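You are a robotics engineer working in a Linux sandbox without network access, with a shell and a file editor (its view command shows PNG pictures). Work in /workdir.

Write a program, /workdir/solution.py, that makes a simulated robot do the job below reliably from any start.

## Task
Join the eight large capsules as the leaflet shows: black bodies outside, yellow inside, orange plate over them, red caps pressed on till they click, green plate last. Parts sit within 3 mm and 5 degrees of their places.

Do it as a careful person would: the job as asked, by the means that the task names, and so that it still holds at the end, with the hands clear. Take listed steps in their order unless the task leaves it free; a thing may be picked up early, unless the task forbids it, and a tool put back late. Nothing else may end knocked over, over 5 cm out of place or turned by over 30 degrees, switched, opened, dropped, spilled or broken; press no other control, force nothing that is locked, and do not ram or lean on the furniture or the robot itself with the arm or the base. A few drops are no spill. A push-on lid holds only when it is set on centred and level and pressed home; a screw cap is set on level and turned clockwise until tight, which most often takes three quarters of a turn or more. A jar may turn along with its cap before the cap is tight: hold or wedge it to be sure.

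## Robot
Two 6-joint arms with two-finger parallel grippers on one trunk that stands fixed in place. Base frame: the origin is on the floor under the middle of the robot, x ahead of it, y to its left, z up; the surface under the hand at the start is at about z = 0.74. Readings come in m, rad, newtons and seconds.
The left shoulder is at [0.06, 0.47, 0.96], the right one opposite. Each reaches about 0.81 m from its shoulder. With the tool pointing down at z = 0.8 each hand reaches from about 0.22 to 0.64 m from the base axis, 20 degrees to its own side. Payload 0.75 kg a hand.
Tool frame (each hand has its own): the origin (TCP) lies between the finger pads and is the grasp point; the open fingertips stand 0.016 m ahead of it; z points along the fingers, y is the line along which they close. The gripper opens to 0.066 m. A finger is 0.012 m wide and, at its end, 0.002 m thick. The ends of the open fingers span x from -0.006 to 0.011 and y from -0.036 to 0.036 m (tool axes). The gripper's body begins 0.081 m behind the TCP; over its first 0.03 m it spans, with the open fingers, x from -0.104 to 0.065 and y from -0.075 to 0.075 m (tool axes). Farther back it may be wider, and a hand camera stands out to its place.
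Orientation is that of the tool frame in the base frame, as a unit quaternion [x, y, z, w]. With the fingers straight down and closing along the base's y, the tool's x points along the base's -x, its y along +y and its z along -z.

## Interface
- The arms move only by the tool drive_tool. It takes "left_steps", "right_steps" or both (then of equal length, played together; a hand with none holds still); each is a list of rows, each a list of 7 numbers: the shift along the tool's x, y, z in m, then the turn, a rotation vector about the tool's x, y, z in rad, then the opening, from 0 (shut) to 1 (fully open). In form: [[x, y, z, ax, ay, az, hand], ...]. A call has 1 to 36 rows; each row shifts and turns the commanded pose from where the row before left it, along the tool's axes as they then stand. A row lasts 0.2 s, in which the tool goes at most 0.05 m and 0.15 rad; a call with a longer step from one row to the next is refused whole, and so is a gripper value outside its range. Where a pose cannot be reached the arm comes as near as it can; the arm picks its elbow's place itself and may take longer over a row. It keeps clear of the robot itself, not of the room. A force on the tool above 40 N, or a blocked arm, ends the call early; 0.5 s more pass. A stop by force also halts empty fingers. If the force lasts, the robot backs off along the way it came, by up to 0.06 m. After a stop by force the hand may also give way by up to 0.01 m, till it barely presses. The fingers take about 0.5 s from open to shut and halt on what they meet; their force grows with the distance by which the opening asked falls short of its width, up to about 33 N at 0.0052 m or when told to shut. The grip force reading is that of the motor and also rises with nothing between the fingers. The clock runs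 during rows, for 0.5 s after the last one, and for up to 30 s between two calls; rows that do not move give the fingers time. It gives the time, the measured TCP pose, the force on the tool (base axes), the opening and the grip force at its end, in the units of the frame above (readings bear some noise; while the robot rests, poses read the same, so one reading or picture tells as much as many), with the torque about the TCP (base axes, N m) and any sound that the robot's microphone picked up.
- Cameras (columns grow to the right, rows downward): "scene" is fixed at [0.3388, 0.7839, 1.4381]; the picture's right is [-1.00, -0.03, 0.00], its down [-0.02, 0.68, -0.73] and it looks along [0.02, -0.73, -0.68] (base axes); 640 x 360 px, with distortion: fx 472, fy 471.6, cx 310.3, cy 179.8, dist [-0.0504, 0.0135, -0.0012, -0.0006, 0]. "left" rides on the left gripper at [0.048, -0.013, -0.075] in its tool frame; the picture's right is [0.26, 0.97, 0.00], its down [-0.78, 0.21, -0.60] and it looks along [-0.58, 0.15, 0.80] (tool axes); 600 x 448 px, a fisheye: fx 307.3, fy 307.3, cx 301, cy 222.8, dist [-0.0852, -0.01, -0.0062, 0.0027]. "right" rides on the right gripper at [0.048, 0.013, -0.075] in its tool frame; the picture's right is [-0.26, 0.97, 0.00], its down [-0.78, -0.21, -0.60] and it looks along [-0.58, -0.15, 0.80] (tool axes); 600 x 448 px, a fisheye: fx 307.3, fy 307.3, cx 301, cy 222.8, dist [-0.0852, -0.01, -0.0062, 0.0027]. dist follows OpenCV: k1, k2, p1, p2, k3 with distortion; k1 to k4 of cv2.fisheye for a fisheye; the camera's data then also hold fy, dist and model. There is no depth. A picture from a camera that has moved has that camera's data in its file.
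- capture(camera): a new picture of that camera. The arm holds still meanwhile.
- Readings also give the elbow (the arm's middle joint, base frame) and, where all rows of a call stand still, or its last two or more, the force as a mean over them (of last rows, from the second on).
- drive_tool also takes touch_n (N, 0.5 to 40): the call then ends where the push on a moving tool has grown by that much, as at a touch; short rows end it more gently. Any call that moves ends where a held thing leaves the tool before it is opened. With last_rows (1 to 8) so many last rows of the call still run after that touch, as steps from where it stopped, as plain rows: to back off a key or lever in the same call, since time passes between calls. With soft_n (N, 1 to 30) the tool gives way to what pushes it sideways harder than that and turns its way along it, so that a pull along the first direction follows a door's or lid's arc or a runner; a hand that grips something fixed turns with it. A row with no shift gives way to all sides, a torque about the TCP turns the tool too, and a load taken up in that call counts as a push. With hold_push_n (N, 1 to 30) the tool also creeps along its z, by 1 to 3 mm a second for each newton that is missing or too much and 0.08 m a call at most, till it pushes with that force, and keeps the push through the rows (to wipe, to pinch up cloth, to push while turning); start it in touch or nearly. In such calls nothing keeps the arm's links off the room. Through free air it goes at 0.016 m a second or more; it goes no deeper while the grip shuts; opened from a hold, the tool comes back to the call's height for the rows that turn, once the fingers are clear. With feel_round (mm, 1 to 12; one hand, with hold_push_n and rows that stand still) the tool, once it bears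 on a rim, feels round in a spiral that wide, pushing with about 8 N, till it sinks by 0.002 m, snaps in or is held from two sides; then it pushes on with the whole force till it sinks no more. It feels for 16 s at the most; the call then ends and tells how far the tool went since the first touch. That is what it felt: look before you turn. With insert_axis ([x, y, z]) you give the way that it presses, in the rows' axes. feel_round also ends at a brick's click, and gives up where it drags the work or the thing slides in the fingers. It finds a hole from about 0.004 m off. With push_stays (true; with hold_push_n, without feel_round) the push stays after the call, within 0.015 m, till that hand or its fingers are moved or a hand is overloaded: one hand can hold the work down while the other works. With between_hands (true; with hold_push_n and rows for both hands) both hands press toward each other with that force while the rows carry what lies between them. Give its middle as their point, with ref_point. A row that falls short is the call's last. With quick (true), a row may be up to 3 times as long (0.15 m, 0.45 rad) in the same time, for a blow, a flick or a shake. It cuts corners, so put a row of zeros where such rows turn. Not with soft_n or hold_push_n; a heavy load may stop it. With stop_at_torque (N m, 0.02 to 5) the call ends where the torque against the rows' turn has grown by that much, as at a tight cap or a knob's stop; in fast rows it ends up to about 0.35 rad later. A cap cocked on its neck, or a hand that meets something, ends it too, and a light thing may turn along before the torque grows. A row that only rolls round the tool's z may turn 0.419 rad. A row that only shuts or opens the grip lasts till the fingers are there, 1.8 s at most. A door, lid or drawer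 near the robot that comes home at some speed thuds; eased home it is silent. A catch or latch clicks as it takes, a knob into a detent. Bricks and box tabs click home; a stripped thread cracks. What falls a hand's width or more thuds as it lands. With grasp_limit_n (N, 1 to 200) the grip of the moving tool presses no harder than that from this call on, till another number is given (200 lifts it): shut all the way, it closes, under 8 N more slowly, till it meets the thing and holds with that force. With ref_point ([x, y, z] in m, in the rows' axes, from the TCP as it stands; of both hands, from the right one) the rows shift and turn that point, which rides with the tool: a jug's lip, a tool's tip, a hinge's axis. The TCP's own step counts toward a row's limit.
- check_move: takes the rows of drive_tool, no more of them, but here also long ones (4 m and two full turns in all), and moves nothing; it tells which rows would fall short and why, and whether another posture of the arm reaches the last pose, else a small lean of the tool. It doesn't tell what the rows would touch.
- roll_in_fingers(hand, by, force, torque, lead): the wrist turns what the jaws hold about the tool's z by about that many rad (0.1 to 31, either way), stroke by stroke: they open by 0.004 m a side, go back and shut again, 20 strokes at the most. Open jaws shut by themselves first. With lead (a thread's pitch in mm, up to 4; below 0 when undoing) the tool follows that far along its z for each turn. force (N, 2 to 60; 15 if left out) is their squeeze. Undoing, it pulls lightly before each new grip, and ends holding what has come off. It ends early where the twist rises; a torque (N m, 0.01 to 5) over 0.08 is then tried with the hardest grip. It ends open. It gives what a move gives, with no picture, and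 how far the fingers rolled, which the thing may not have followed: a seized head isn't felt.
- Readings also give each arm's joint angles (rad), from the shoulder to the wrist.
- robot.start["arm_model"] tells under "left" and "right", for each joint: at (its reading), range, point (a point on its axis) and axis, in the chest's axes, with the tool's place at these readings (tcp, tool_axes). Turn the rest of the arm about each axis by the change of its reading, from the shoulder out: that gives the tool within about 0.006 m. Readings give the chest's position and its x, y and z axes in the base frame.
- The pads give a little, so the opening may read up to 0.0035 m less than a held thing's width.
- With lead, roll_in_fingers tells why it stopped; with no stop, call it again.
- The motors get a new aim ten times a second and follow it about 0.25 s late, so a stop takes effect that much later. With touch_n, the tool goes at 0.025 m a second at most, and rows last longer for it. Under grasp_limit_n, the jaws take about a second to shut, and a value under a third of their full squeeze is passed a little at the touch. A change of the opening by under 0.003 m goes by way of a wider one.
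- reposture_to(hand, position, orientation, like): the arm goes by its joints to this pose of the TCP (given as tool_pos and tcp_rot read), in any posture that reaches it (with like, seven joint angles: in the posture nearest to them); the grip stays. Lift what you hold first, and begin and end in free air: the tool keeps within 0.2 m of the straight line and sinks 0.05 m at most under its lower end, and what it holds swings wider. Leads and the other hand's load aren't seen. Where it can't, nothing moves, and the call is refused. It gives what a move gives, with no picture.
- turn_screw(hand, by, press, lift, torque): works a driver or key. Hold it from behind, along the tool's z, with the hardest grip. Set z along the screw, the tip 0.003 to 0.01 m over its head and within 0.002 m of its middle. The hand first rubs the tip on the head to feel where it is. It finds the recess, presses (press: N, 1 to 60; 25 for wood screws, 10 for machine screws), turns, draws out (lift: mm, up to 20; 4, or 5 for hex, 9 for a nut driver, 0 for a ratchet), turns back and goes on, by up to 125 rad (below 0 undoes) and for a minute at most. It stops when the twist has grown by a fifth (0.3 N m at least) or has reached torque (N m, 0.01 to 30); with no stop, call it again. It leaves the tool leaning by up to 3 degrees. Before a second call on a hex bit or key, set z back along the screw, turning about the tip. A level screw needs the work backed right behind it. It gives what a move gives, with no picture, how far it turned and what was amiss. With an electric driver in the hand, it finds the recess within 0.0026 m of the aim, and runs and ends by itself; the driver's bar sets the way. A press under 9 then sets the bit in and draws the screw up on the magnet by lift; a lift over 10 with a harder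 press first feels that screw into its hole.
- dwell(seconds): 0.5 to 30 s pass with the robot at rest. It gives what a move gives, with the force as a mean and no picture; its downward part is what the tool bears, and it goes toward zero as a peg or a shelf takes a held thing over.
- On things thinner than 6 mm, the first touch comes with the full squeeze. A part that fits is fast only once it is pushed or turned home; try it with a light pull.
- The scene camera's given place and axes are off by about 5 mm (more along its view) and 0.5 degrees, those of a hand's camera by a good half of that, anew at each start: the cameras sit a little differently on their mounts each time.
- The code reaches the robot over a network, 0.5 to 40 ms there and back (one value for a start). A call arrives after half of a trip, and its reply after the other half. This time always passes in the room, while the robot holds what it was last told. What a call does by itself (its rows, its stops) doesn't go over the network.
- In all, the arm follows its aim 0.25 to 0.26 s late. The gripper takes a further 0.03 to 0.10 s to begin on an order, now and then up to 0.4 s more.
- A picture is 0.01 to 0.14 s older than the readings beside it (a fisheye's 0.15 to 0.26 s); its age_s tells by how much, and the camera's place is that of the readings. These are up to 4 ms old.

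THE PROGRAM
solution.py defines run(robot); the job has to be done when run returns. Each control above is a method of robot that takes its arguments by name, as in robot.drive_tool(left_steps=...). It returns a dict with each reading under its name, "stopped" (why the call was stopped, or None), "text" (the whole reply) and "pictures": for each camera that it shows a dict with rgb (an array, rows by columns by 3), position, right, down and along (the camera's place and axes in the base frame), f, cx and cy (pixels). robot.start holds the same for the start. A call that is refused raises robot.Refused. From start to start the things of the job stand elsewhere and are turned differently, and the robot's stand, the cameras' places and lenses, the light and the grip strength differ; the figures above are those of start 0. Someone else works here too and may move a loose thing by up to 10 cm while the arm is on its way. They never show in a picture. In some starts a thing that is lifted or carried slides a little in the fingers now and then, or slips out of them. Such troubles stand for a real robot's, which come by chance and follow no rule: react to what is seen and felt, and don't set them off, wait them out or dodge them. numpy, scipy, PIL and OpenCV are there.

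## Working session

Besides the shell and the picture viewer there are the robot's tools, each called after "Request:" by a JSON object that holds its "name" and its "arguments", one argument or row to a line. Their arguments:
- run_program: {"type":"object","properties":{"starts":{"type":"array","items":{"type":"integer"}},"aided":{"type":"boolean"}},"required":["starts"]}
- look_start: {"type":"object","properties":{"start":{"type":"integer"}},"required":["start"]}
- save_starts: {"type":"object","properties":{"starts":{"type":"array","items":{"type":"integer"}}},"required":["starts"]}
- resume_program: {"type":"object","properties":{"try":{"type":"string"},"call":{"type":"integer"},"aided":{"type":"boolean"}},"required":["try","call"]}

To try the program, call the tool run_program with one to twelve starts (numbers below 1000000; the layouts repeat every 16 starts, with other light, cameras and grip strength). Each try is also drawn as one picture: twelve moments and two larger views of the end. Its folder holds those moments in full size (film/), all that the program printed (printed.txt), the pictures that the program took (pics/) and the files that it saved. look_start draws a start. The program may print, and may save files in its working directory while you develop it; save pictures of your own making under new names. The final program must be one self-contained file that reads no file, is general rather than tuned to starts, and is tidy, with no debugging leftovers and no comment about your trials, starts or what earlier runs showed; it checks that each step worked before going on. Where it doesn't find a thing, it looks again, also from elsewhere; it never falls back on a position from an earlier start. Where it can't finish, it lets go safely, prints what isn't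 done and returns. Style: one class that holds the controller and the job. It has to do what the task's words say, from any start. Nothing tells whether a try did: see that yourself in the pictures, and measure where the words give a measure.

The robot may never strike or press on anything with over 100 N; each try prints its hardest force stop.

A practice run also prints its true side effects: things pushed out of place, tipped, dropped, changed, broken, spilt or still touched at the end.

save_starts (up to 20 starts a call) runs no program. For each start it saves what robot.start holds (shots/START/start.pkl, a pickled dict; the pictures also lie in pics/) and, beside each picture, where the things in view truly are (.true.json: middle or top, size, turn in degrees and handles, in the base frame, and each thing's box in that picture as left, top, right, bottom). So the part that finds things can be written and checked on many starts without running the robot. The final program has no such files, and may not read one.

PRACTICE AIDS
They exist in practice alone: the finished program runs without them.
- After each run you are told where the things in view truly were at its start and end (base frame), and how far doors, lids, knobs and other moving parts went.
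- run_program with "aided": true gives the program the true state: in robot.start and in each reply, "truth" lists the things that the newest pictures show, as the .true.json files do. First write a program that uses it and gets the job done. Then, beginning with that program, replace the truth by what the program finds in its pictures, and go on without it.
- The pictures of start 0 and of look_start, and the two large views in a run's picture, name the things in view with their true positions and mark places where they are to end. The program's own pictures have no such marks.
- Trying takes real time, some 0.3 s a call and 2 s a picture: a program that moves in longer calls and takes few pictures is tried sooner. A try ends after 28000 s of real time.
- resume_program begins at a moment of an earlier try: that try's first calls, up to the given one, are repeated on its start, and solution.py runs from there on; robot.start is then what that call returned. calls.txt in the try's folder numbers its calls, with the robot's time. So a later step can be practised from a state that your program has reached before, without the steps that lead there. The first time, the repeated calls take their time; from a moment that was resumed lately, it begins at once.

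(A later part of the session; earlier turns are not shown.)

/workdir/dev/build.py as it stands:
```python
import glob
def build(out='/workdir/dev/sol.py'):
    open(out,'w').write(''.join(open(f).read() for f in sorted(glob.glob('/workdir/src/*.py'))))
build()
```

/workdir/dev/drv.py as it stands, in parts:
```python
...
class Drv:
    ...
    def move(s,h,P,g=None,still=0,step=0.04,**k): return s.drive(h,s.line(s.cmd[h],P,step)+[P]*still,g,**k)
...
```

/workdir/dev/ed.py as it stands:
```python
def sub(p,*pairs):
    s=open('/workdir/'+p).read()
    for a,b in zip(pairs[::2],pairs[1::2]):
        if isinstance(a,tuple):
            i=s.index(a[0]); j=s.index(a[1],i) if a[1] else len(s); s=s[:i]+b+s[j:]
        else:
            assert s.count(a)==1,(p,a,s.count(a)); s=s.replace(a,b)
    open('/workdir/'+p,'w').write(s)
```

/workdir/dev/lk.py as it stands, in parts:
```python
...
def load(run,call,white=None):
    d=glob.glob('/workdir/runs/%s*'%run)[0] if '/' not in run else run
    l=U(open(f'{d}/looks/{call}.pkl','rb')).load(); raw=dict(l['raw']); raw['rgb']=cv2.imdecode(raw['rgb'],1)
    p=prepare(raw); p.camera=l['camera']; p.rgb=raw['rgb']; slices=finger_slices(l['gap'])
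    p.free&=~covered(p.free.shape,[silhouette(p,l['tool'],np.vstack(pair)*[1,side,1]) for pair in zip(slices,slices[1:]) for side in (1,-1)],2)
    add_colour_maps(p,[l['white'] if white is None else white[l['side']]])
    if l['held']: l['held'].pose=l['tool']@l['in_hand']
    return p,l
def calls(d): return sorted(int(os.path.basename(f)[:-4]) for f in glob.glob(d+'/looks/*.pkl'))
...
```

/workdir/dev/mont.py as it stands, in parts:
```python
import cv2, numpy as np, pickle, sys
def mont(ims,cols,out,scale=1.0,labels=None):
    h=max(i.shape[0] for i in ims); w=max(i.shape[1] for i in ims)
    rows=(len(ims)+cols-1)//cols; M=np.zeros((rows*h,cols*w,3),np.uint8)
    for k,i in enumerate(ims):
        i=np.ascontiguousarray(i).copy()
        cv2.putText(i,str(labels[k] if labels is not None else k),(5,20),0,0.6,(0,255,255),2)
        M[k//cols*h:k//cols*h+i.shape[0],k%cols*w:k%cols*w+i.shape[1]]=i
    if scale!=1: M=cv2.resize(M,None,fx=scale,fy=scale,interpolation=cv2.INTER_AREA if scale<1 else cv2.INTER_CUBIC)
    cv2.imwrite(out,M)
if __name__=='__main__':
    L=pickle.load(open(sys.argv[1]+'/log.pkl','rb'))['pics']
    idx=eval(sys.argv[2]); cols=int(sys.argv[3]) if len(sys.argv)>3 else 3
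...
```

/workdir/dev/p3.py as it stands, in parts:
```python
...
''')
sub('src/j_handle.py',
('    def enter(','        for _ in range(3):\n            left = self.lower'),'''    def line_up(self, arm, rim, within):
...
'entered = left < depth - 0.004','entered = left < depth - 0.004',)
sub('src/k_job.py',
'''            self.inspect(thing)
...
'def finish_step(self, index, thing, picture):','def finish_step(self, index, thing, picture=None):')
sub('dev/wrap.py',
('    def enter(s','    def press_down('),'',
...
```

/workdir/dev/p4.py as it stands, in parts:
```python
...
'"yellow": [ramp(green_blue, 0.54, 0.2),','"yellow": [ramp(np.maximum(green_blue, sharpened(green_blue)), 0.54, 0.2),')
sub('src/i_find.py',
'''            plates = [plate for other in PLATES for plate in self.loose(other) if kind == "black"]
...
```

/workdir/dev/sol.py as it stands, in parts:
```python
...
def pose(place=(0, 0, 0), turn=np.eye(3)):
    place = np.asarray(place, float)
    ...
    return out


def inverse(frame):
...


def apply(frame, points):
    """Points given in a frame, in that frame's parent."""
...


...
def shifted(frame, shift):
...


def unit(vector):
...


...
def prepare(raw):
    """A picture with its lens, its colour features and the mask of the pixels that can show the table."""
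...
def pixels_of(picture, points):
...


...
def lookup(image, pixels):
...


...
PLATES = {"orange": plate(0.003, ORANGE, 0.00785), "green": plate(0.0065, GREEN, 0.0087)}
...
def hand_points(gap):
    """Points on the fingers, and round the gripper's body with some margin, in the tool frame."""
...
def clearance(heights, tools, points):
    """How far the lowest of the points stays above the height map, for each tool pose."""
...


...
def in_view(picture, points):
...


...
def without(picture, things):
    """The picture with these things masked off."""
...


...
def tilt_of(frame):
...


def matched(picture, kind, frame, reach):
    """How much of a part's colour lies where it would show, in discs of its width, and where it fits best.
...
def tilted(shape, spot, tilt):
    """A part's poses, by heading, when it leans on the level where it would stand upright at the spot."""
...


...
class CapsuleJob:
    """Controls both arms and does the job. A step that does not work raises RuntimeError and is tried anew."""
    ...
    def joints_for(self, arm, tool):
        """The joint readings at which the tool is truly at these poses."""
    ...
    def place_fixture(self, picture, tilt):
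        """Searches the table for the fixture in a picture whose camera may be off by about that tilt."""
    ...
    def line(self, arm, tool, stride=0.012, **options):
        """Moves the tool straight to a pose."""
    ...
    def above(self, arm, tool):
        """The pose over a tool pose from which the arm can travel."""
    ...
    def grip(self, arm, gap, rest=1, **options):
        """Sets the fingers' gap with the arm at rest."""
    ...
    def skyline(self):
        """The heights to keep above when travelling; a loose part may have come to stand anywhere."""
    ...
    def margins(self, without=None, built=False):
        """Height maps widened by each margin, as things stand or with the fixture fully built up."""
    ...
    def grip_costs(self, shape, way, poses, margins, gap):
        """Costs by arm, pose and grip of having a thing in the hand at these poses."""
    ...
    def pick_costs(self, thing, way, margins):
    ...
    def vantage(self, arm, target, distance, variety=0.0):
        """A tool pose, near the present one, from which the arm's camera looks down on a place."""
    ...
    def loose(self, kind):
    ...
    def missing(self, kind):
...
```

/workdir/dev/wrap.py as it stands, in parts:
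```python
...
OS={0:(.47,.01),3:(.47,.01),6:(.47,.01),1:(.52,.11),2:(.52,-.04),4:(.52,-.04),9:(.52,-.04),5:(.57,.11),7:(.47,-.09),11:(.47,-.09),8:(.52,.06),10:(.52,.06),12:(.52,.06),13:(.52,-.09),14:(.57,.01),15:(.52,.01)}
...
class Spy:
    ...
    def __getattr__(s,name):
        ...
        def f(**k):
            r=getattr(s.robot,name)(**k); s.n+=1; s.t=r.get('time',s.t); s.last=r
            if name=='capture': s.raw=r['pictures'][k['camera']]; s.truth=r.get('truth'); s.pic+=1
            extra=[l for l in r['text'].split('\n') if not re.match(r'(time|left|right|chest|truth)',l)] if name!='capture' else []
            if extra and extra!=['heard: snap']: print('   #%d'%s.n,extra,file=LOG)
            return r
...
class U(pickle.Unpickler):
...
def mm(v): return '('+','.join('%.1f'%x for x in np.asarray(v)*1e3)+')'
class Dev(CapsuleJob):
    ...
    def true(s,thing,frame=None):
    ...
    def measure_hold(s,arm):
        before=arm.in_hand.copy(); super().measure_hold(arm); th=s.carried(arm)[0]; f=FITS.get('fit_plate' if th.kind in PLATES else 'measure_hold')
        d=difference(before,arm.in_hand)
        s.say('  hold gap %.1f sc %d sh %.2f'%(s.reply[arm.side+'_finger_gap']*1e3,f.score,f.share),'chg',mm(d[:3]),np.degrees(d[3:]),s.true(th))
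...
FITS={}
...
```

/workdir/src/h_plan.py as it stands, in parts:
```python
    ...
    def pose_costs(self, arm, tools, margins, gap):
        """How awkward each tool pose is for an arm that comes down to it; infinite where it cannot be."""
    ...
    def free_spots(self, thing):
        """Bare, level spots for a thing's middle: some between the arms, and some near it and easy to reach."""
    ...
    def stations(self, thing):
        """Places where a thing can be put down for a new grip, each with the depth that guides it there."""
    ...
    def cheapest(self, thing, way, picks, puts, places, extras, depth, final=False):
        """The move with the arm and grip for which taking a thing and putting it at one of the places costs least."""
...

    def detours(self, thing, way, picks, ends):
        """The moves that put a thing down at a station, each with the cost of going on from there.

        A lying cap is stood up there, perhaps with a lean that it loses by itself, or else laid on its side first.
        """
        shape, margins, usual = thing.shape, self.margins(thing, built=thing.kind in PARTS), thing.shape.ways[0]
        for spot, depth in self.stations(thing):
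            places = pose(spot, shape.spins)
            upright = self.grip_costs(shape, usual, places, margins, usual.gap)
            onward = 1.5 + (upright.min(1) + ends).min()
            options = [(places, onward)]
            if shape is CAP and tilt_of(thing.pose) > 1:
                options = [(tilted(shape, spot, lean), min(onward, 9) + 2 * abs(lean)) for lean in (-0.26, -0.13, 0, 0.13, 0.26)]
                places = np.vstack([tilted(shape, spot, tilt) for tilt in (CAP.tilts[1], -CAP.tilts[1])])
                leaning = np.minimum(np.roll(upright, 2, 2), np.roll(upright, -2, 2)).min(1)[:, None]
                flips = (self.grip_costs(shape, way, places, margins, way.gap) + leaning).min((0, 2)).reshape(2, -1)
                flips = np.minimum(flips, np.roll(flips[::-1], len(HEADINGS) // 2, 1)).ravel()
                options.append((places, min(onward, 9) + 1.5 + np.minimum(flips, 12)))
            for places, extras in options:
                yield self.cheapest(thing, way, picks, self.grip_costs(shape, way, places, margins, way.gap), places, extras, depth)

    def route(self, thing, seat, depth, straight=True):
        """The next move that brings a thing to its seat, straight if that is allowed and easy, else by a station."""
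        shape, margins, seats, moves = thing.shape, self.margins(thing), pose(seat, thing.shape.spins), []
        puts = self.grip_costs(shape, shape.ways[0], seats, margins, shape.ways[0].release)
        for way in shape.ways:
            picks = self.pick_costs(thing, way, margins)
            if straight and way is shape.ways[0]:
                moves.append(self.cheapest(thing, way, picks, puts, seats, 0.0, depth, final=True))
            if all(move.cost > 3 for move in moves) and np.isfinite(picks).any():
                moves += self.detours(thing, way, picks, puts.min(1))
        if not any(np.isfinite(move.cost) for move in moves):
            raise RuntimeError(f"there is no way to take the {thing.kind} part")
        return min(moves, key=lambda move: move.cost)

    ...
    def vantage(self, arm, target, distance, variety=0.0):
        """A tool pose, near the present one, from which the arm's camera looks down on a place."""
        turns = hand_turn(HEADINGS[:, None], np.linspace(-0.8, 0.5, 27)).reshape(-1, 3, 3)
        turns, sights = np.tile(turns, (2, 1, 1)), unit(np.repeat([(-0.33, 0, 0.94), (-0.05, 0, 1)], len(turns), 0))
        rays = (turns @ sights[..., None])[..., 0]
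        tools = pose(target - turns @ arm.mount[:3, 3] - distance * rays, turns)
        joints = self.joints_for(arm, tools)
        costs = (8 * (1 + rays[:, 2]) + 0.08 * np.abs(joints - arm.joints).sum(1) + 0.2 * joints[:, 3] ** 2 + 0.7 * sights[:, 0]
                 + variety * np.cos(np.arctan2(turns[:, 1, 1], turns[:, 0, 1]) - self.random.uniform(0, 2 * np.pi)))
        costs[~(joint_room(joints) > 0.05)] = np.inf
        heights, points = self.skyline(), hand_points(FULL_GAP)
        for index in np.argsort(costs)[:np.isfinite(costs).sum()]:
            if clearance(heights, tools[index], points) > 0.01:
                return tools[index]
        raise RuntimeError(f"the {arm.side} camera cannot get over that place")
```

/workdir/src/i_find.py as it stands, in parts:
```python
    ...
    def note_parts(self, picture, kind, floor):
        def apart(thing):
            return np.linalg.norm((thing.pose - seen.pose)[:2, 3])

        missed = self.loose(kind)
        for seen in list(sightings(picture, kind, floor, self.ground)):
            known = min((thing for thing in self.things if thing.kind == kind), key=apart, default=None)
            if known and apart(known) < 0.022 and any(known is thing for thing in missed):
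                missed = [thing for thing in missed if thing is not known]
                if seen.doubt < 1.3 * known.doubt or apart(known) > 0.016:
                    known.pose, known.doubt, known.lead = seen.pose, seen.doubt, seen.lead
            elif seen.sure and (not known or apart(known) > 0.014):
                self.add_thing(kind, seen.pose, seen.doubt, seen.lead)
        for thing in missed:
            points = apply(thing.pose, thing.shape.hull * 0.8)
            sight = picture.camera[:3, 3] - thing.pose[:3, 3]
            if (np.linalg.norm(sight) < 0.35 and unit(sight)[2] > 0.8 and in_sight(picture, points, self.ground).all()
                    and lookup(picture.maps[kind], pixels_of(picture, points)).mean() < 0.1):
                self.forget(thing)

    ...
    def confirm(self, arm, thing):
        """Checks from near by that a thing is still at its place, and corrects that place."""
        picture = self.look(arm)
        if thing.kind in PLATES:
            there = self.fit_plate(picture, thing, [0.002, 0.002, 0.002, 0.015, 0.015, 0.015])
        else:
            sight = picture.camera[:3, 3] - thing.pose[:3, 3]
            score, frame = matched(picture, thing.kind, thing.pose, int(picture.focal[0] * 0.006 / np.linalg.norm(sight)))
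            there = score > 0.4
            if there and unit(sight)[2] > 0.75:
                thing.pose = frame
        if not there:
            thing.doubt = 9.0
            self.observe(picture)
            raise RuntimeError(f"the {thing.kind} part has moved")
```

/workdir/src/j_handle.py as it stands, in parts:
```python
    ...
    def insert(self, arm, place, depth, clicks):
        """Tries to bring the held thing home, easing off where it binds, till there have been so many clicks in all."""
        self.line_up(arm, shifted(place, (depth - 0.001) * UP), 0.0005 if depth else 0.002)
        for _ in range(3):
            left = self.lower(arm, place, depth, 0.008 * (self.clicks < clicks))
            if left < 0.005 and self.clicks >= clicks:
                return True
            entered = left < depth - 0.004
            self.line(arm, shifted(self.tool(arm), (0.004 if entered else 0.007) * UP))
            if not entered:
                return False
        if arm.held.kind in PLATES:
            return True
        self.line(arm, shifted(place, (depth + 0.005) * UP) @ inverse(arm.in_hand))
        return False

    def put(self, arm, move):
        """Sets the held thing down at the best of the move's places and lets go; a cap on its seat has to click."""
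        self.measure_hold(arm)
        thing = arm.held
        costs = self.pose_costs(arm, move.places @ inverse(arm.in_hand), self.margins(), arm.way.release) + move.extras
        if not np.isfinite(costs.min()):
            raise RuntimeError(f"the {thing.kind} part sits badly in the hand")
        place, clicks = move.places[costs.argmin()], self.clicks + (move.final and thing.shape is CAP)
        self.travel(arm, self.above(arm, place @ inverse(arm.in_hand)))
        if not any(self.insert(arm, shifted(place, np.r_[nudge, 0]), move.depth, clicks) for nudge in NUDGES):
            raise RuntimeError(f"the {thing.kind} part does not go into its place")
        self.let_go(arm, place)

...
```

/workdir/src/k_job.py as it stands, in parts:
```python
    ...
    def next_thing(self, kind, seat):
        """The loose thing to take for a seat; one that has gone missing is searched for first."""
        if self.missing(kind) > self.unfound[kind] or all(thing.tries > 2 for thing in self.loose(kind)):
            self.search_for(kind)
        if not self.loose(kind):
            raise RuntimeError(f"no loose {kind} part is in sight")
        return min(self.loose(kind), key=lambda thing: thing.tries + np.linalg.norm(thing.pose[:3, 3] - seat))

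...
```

View /workdir/v/a.png

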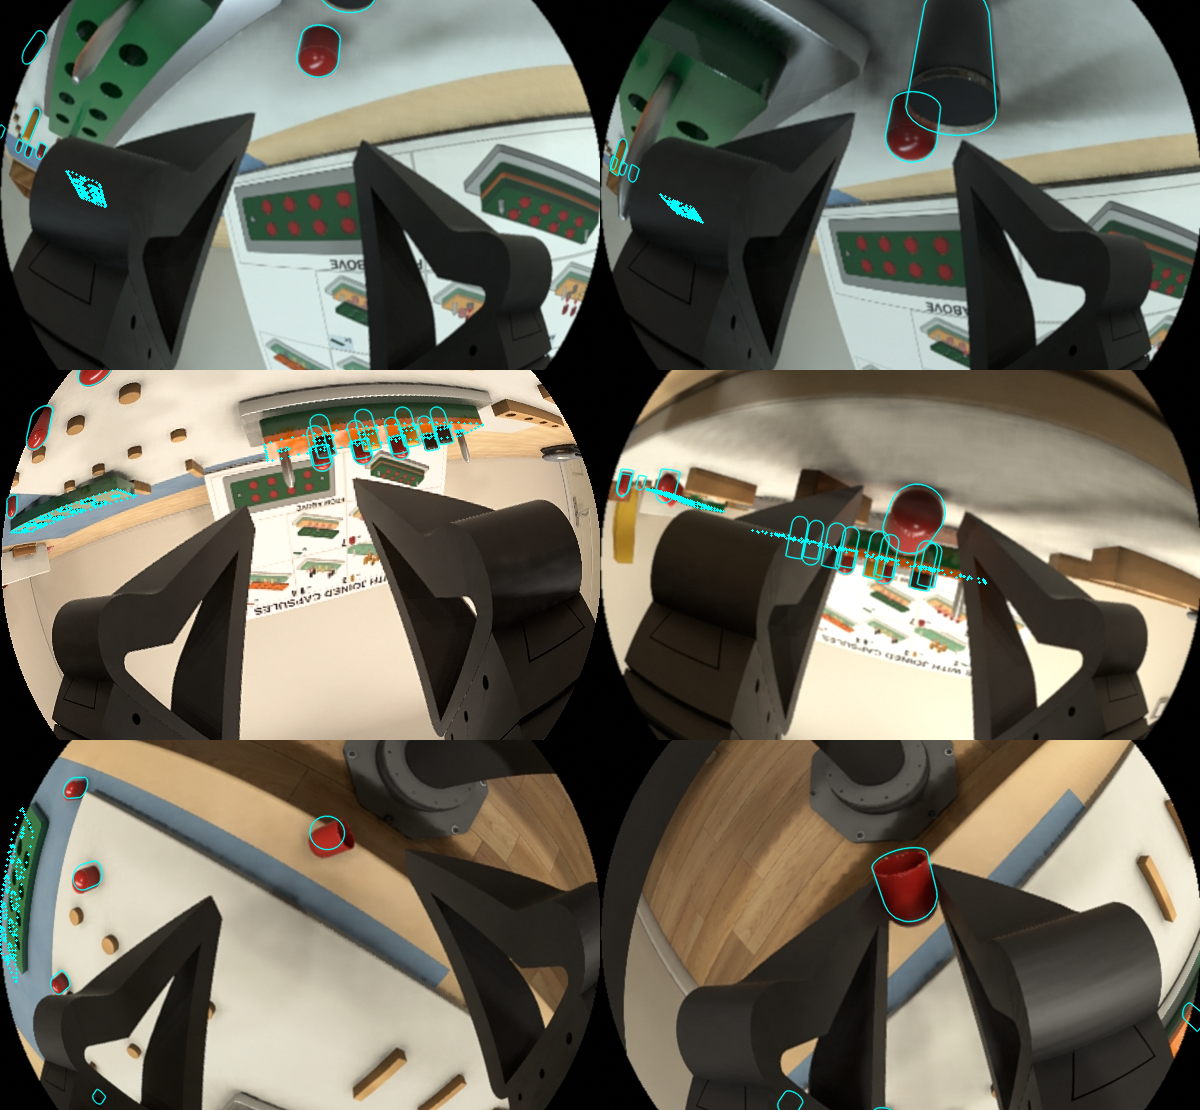

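```bash
cd /workdir/dev; cat > st.py <<'E'
from lk import *
def state(run,call):
    d=glob.glob('/workdir/runs/%s*'%run)[0]
    job=CapsuleJob.__new__(CapsuleJob); job.__dict__.update(U(open(glob.glob(d+'/state_%d_*'%call)[0],'rb')).load()); job.robot=SimpleNamespace(n=0,t=0,truth=None)
    return job
def show(job): print(' '.join('%s%s%d'%(t.kind[0],tuple((t.pose[:3,3]*1e3).round().astype(int).tolist()),np.degrees(tilt_of(t.pose))) for t in job.things if not t.seated))
E
python - <<'E'
from st import *
job=state('024_start14',497); show(job)
import json
for t in json.load(open('/workdir/shots/14/pics/000_scene.true.json'))['things']:
    if 'cap' in t['name'].split()[-1]: print(mm(np.array(t['centre'])-[.57,.01,0]),t['tilt'],end='; ')
print()
print([os.path.basename(f)[6:-4] for f in sorted(glob.glob('/workdir/runs/024_start13/state*'))])
job=state('024_start13',347); show(job)
th=job.loose('black')[0]; print(th.pose[:3,:3].round(2).tolist()); m=job.margins(th); way=BODY.ways[0]
picks=job.pick_costs(th,way,m); print('picks',np.isfinite(picks).sum(),picks.min())
for side in (0,1):
    c=picks[side].min(0); print(side,[(int(g%72*5),g//72,round(c[g],1)) for g in np.nonzero(np.isfinite(c))[0]][:40])
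puts=job.grip_costs(BODY,way,pose(STEPS[7][1],BODY.spins),m,way.release)
for side in (0,1):
    c=puts[side].min(0); print('put',side,[(int(g%72*5),round(c[g],1)) for g in np.nonzero(np.isfinite(c))[0] if g<72][:40])
E
```

```text
g(-60, -400, 765)0 r(175, -249, 750)0 r(-143, -275, 762)0 r(-193, -335, 750)0 r(-33, -293, 762)0 r(-220, -16, 749)116
(-145.0,-273.0,762.0) 0; (-191.0,-333.0,750.0) 0; (-32.0,-292.0,762.0) 0; (117.0,-134.0,762.0) 0; (40.0,-266.0,762.0) 0; (-101.0,-148.0,762.0) 0; 
['114_t205.10', '145_t258.60', '180_t320.70', '244_t417.60', '279_t469.00', '282_t475.80', '345_t573.20', '348_t579.10', '351_t583.40', '387_t691.00', '425_t784.80', '45_t99.90', '470_t930.60', '514_t1068.80', '558_t1212.00', '605_t1367.50', '647_t1506.90', '690_t1637.90', '735_t1785.40', '783_t1945.90', '81_t155.10', '826_t2074.50', '867_t2206.70', '910_t2335.20']Traceback (most recent call last):
  File "<stdin>", line 8, in <module>
  File "/workdir/dev/st.py", line 4, in state
    job=CapsuleJob.__new__(CapsuleJob); job.__dict__.update(U(open(glob.glob(d+'/state_%d_*'%call)[0],'rb')).load()); job.robot=SimpleNamespace(n=0,t=0,truth=None)
                                                                   ~~~~~~~~~~~~~~~~~~~~~~~~~~~~~~~^^^
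IndexError: list index out of range
```

```bash
cd /workdir/dev; python - <<'E'
from st import *
import json
for c in ('left','right'):
  for t in json.load(open(f'/workdir/shots/14/pics/000_{c}.true.json'))['things']:
    if 'cap' in t['name'].split()[-1]: print(mm(np.array(t['centre'])-[.57,.01,0]),t['tilt'],end='; ')
print()
job=state('024_start13',348); show(job)
th=job.loose('black')[0]; print(th.pose[:3,:3].round(2).tolist()); m=job.margins(th); way=BODY.ways[0]
picks=job.pick_costs(th,way,m); print('picks',np.isfinite(picks).sum(),picks.min())
for side in (0,1):
    c=picks[side].min(0); print(side,[(int(g%72*5),int(g//72),float(round(c[g],1))) for g in np.nonzero(np.isfinite(c))[0]][:40])
puts=job.grip_costs(BODY,way,pose(STEPS[7][1],BODY.spins),m,way.release)
for side in (0,1):
    c=puts[side].min(0); print('put',side,[(int(g%72*5),float(round(c[g],1))) for g in np.nonzero(np.isfinite(c))[0] if g<72][:40])
E
python - <<'E'
import cv2,numpy as np
a=cv2.imread('/workdir/shots/14/pics/000_scene.png');b=cv2.imread('/workdir/shots/14/pics/000_right.png')
cv2.imwrite('/workdir/v/a.png',np.hstack([cv2.resize(a,(796,448)),b]))
E
```

```text
(-145.0,-273.0,762.0) 0; (-191.0,-333.0,750.0) 0; (-32.0,-292.0,762.0) 0; (117.0,-134.0,762.0) 0; (40.0,-266.0,762.0) 0; (-101.0,-148.0,762.0) 0; (-145.0,-273.0,762.0) 0; (-191.0,-333.0,750.0) 0; (-32.0,-292.0,762.0) 0; (117.0,-134.0,762.0) 0; (40.0,-266.0,762.0) 0; (-101.0,-148.0,762.0) 0; 
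o(-128, -4, 765)0 g(56, -344, 765)0 b(-221, 158, 747)90 r(-53, -269, 762)0 r(-69, -13, 762)0 r(74, 100, 762)0 r(-182, -209, 762)0 r(-131, -383, 750)0 r(-101, -379, 750)0 r(-195, -361, 750)0 r(-214, -186, 750)0
[[-0.0, 0.07, -1.0], [-0.0, -1.0, -0.07], [-1.0, 0.0, 0.0]]
picks 31 0.250678810825071
0 [(95, 0, 0.5), (265, 0, 0.3), (270, 0, 0.4), (275, 0, 0.5), (90, 1, 0.9), (95, 1, 0.8), (100, 1, 0.8), (105, 1, 0.9), (110, 1, 0.9), (115, 1, 0.9), (120, 1, 0.9), (125, 1, 0.9), (130, 1, 1.0), (235, 1, 0.4), (240, 1, 0.4), (245, 1, 0.3), (250, 1, 0.4), (255, 1, 0.4), (260, 1, 0.5), (265, 1, 0.6), (270, 1, 0.7), (275, 1, 0.8), (280, 1, 1.8)]
1 [(95, 0, 1.4), (270, 0, 1.1), (275, 0, 0.9), (90, 1, 1.5), (95, 1, 1.7), (270, 1, 1.4), (275, 1, 1.2), (280, 1, 2.0)]
put 0 [(25, 1.8), (30, 1.2), (35, 0.9), (40, 0.9), (45, 1.0), (50, 0.8), (55, 0.9), (60, 1.0), (310, 1.6), (315, 0.3), (320, 0.2), (325, 0.4), (330, 0.5), (335, 0.9)]
put 1 [(10, 1.5), (15, 1.0), (20, 0.8), (25, 0.6), (30, 0.6), (35, 0.7), (40, 0.7), (45, 0.8), (50, 0.8), (55, 0.9), (60, 1.0), (310, 1.5), (315, 0.3), (320, 0.2), (325, 0.1), (330, 0.1), (335, 0.1), (340, 0.1), (345, 0.4), (350, 0.9)]
```

View /workdir/v/a.png

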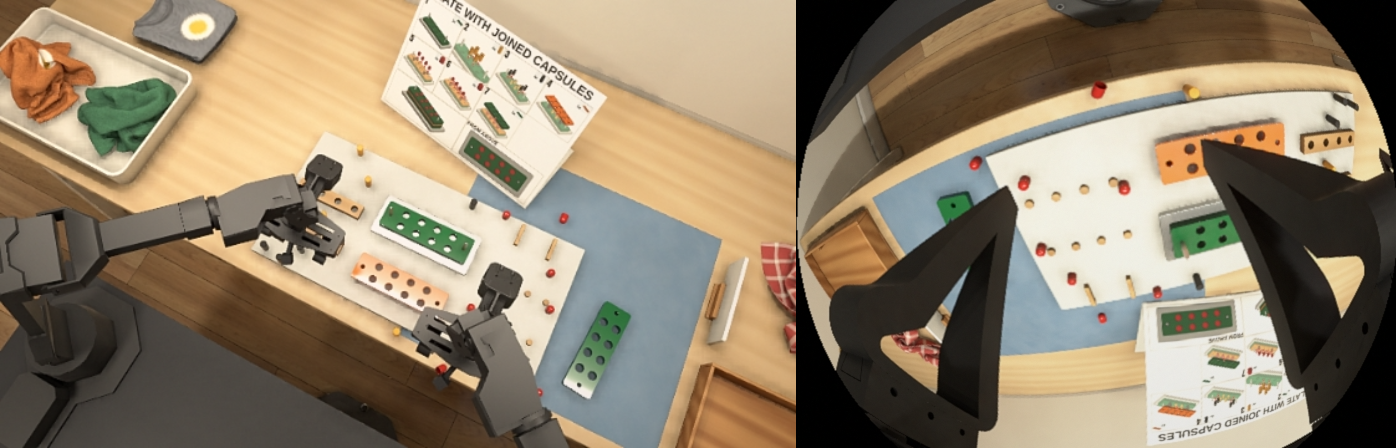

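```bash
cd /workdir && python - <<'E'
import sys; sys.path.insert(0,'dev')
from ed import sub
sub('src/h_plan.py',('''    def detours(''','''    def route('''),'''    def laid(self, shape, spot, margins, ends):
        """A part's poses on its side at a spot, each with the cost of taking it again for a move that costs so much by grip."""
        way, places = shape.ways[0], np.vstack([tilted(shape, spot, sign * shape.tilts[1]) for sign in (1, -1)])
        costs = (self.grip_costs(shape, way, places, margins, way.gap) + ends[:, None]).min((0, 2)).reshape(2, -1)
        return places, 1.5 + np.minimum(costs, np.roll(costs[::-1], len(HEADINGS) // 2, 1)).ravel().clip(None, 12)

    def detours(self, thing, way, picks, ends):
        """The moves that put a thing down at a station, each with the cost of going on from there.

        A fallen cap is stood up there, perhaps with a lean that it loses by itself. Any fallen part may first be
        laid on its side at a better heading.
        """
        shape, margins, usual = thing.shape, self.margins(thing, built=thing.kind in PARTS), thing.shape.ways[0]
        fallen, options = tilt_of(thing.pose) > 1, []
        for spot, depth in self.stations(thing):
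            upright = self.grip_costs(shape, usual, pose(spot, shape.spins), margins, usual.gap)
            onward = 1.5 + (upright.min(1) + ends).min()
            if shape is CAP and fallen:
                onward, leaning = min(onward, 9), np.minimum(np.roll(upright, 2, 2), np.roll(upright, -2, 2)).min(1)
                options += [(tilted(shape, spot, lean), onward + 2 * abs(lean), 0) for lean in (-0.26, -0.13, 0, 0.13, 0.26)]
                places, extras = self.laid(shape, spot, margins, leaning)
                options.append((places, onward + extras, 0))
            else:
                options.append((pose(spot, shape.spins), onward, depth))
        if shape is BODY and fallen:
            options += [(*self.laid(shape, spot, margins, ends), 0) for spot, _ in self.free_spots(thing)]
        for places, extras, depth in options:
            yield self.cheapest(thing, way, picks, self.grip_costs(shape, way, places, margins, way.gap), places, extras, depth)

''')
sub('src/j_handle.py','''        if arm.held.kind in PLATES:
            return True
        self.line(arm, shifted(place, (depth + 0.005)''','''        if arm.held.shape is not CAP:
            return True
        self.line(arm, shifted(place, (depth + 0.005)''',
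'''        costs = self.pose_costs(arm, move.places @ inverse(arm.in_hand), self.margins(), arm.way.release) + move.extras
''','''        tools, margins = move.places @ inverse(arm.in_hand), self.margins()
        costs = move.extras + np.minimum(*(self.pose_costs(arm, shifted(tools, lift * UP), margins, arm.way.release) + 500 * lift
                                           for lift in (0, 0.003)))
''')
sub('src/k_job.py','''        if self.missing(kind) > self.unfound[kind] or all(thing.tries > 2 for thing in self.loose(kind)):''',
'''        if self.missing(kind) > self.unfound[kind] or min((thing.tries for thing in self.loose(kind)), default=3) == 3:''')
E
cd dev; cat > e26.py <<'E'
from lk import *
from multiprocessing import Pool
def one(a):
    d,c=a; l=U(open(f'{d}/looks/{c}.pkl','rb')).load()
    if l['caller']!='confirm' or 'white' not in l: return
    p,l=load(d,c); pad=apply(l['tool'],PAD); th=min(l['things'],key=lambda t:np.linalg.norm((t.pose[:3,3]-pad)[:2]))
    if th.kind in PLATES: return
    eye=p.camera[:3,3]; sight=eye-th.pose[:3,3]
    q=without(p,[o for o in l['things'] if o is not th and np.linalg.norm(o.pose[:3,3]-eye)<np.linalg.norm(sight)])
    score,frame=sol.matched(p,th.kind,th.pose,int(p.focal[0]*.006/np.linalg.norm(sight)))
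    pts=apply(th.pose,th.shape.hull*.7); sh=in_view(q,pts)
    return d[-11:],c,th.kind,round(unit(sight)[2],2),round(score,2),round(sh.mean(),2),round(float(lookup(p.maps[th.kind],pixels_of(p,pts[sh])).mean()) if sh.any() else -1,2)
A=[(d,c) for d in sorted(glob.glob('/workdir/runs/02[2-5]*')) for c in calls(d)]
with Pool(2) as P_: R=[r for r in P_.map(one,A) if r]
print(len(R))
for r in R:
    if r[4]<0.6 or r[3]<0.75: print(*r)
E
python e26.py
```

```text
355
022_start12 487 red 0.52 0.97 1.0 0.96
022_start12 489 red -0.01 0.57 1.0 0.71
022_start12 663 red 0.97 -0.83 1.0 0.0
022_start12 830 black 0.83 -1.88 0.18 0.0
022_start12 833 black 0.7 -0.7 0.48 0.0
022_start12 1051 yellow 0.99 -1.33 0.0 -1
022_start12 1053 red 0.99 0.48 1.0 0.97
022_start12 1060 yellow 0.99 -1.35 0.0 -1
022_start12 1080 black 0.98 -1.21 0.0 -1
022_start12 1112 red 0.85 0.24 0.95 0.88
022_start12 1221 red 0.99 0.54 1.0 0.93
022_start12 1329 red 0.99 0.44 1.0 0.75
022_start13 42 red 0.68 1.01 1.0 0.91
022_start13 44 red 0.42 0.69 1.0 0.84
022_start13 342 black 0.99 0.42 1.0 0.77
022_start13 344 black 0.99 0.1 1.0 0.83
022_start13 360 black 0.99 0.04 1.0 0.55
022_start13 434 black 0.99 0.47 1.0 0.68
022_start13 436 black 0.99 0.31 1.0 0.85
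022_start13 442 black 0.99 0.25 1.0 0.78
022_start13 447 black 0.99 0.38 1.0 0.75
022_start13 456 black 0.99 0.44 1.0 0.95
/022_start5 230 black 1.0 0.35 1.0 0.7
/022_start5 267 black 0.99 -0.71 1.0 0.24
/022_start5 274 black 0.99 -0.56 1.0 0.31
/022_start5 317 black 0.99 -0.46 1.0 0.32
/022_start5 346 black 0.99 0.13 1.0 0.62
/022_start5 356 black 0.99 0.13 1.0 0.62
/022_start5 406 black 1.0 0.58 1.0 0.81
/022_start5 408 black 0.99 -0.73 1.0 0.23
/022_start5 450 black 0.99 -0.59 1.0 0.27
/022_start5 492 black 1.0 0.55 1.0 0.79
/022_start5 494 black 0.99 -0.59 1.0 0.28
/022_start5 535 black 0.99 0.59 1.0 0.79
/022_start5 537 black 0.99 -0.87 1.0 0.18
/022_start5 579 black 0.99 -0.74 1.0 0.23
/022_start5 622 black 0.99 -0.52 1.0 0.32
023_start12 830 black 0.83 -1.87 0.18 0.0
023_start12 836 black 0.71 -0.77 0.48 0.0
024_start10 350 yellow 0.99 -1.23 1.0 0.01
024_start10 387 yellow 0.99 0.04 1.0 0.42
024_start13 42 red 0.72 1.0 1.0 0.93
024_start13 44 red 0.51 0.12 0.81 0.9
024_start14 164 black 0.57 2.4 1.0 0.99
024_start14 166 black 0.22 2.78 1.0 1.0
024_start14 1451 red 0.98 0.5 1.0 1.0
024_start14 1638 red 0.99 0.31 1.0 0.99
/024_start3 710 red 0.71 1.06 1.0 0.96
/024_start3 712 red 0.38 0.92 1.0 1.0
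/024_start3 731 red 0.64 0.21 0.09 0.88
/024_start3 738 red 0.47 1.01 1.0 0.8
/024_start3 786 red 0.66 0.7 0.35 0.95
/024_start3 788 red 0.11 0.23 1.0 0.73
```

```bash
cd /workdir && python - <<'E'
import sys; sys.path.insert(0,'dev')
from ed import sub
sub('src/i_find.py',('''            sight = picture.camera[:3, 3] - thing.pose[:3, 3]
            score, frame = matched(picture, thing.kind, thing.pose, int''','''        if not there:'''),'''            eye, points = picture.camera[:3, 3], apply(thing.pose, thing.shape.hull * 0.7)
            sight = eye - thing.pose[:3, 3]
            nearer = [other for other in self.things if np.linalg.norm(eye - other.pose[:3, 3]) < np.linalg.norm(sight)]
            shown = in_view(without(picture, nearer), points)
            score, frame = matched(picture, thing.kind, thing.pose, int(picture.focal[0] * 0.006 / np.linalg.norm(sight)))
            there = score > 0.4 or shown.mean() < 0.4 or lookup(picture.maps[thing.kind], pixels_of(picture, points[shown])).mean() > 0.6
            if score > 0.4 and unit(sight)[2] > 0.75:
                thing.pose = frame
''')
E
cd dev; python - <<'E'
from st import *
job=state('024_start13',348); th=job.loose('black')[0]
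for _ in range(3):
    t=time.time(); m=job.route(th,STEPS[7][1],.014); tool=m.start@inverse(m.grip)
    cs=job.pose_costs(m.arm,m.places@inverse(m.grip),job.margins(th),m.way.release)+m.extras; th.pose=m.places[cs.argmin()]
    print(m.arm.side,'%.1f'%m.cost,m.final,'pitch %d'%np.degrees(np.arcsin(-tool[2,0])),mm(th.pose[:3,3]),th.pose[:3,2].round(2),'%.1fs'%(time.time()-t))
    if m.final: break
job=state('024_start14',497); th=job.loose('red')[0]; show(job); arm=job.arms[1]
for dist in (.13,.15,.18,.2,.23,.27):
    try:
        tool=job.vantage(arm,th.pose[:3,3],dist); s=apply(tool,arm.mount[:3,3])-th.pose[:3,3]; print(dist,unit(s)*100,'pitch %d'%np.degrees(np.arcsin(-tool[2,0])))
    except RuntimeError as e: print(dist,e)
m=job.route(th,STEPS[13][1],.014); tool=m.start@inverse(m.grip); print(m.arm.side,m.cost,m.final,'pitch %d'%np.degrees(np.arcsin(-tool[2,0])),job.joints_for(m.arm,tool))
up=job.above(m.arm,tool); print(mm(up[:3,3]-tool[:3,3]),clearance(job.skyline(),up,hand_points(m.way.gap)))
E
```

```text
left 3.9 False pitch -5 (-160.0,188.0,758.9) [-0.4 -0.9  0. ] 3.6s
left 1.9 True pitch -35 (-14.0,54.0,781.0) [0. 0. 1.] 0.1s
g(-60, -400, 765)0 r(175, -249, 750)0 r(-143, -275, 762)0 r(-193, -335, 750)0 r(-33, -293, 762)0 r(-220, -16, 749)116
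0.13 the right camera cannot get over that place
0.15 the right camera cannot get over that place
0.18 [-14.9 -14.9  97.8] pitch -31
0.2 [-14.9 -14.9  97.8] pitch -31
0.23 [-14.9 -14.9  97.8] pitch -31
0.27 [-14.9 -14.9  97.8] pitch -31
right 3.7531259565566355 True pitch 50 [ 0.3  1.2  0.8  0.6  0.4 -0.7]
(0.0,0.0,80.0) 0.004159873469137931
```

```bash
cd /workdir && python - <<'E'
import sys; sys.path.insert(0,'dev')
from ed import sub
sub('src/h_plan.py','''        raise RuntimeError(f"the {arm.side} camera cannot get over that place")''','''        if distance < 0.25:
            return self.vantage(arm, target, 1.22 * distance, variety)
        raise RuntimeError(f"the {arm.side} camera cannot get over that place")''',
'''from which the arm's camera looks down on a place."""''','''from which the arm's camera looks down on a place, from higher if need be."""''')
sub('dev/wrap.py',"""f=FITS.get('fit_plate' if th.kind in PLATES else 'measure_hold')""","""f=FITS.get('fit_plate' if th.kind in PLATES else 'fit_held')""",
"""if extra and extra!=['heard: snap']""","""extra=[l for l in extra if l!='heard: snap' and not l.startswith('stops so far')]
            if extra""")
E
cat > solution.py <<'E'
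import sys; sys.path.insert(0,'/workdir/dev')
import wrap
def run(robot): wrap.run(robot)
E
cd dev; cat > e27.py <<'E'
from lk import *
from multiprocessing import Pool
def one(n):
    rb=SimpleNamespace(start=pickle.load(open(f'/workdir/shots/{n}/start.pkl','rb'))); job=CapsuleJob(rb)
    p=prepare(rb.start['pictures']['scene']); ok=job.place_fixture(p,0.008)
    return '%d %s %s'%(n,'' if ok else 'FAIL',mm(inverse(job.base)[:2,3]-OS[n%16]))
with Pool(2) as P_: print('; '.join(P_.map(one,range(1000,1020))))
E
python e27.py
```

```text
1000  (8.8,-0.7); 1001  (-1.6,-2.8); 1002  (-9.4,4.0); 1003  (-3.8,2.1); 1004  (-0.7,-4.4); 1005  (0.8,1.7); 1006  (5.9,-4.7); 1007  (8.6,-0.5); 1008  (0.4,6.7); 1009  (-2.9,-3.7); 1010  (-3.0,-4.4); 1011  (-6.3,-12.9); 1012  (-5.5,2.8); 1013  (2.7,1.8); 1014  (-11.2,7.0); 1015  (-9.0,-6.5); 1016  (9.2,0.8); 1017  (5.0,3.3); 1018  (1.9,-4.1); 1019  (-10.5,2.7)
```

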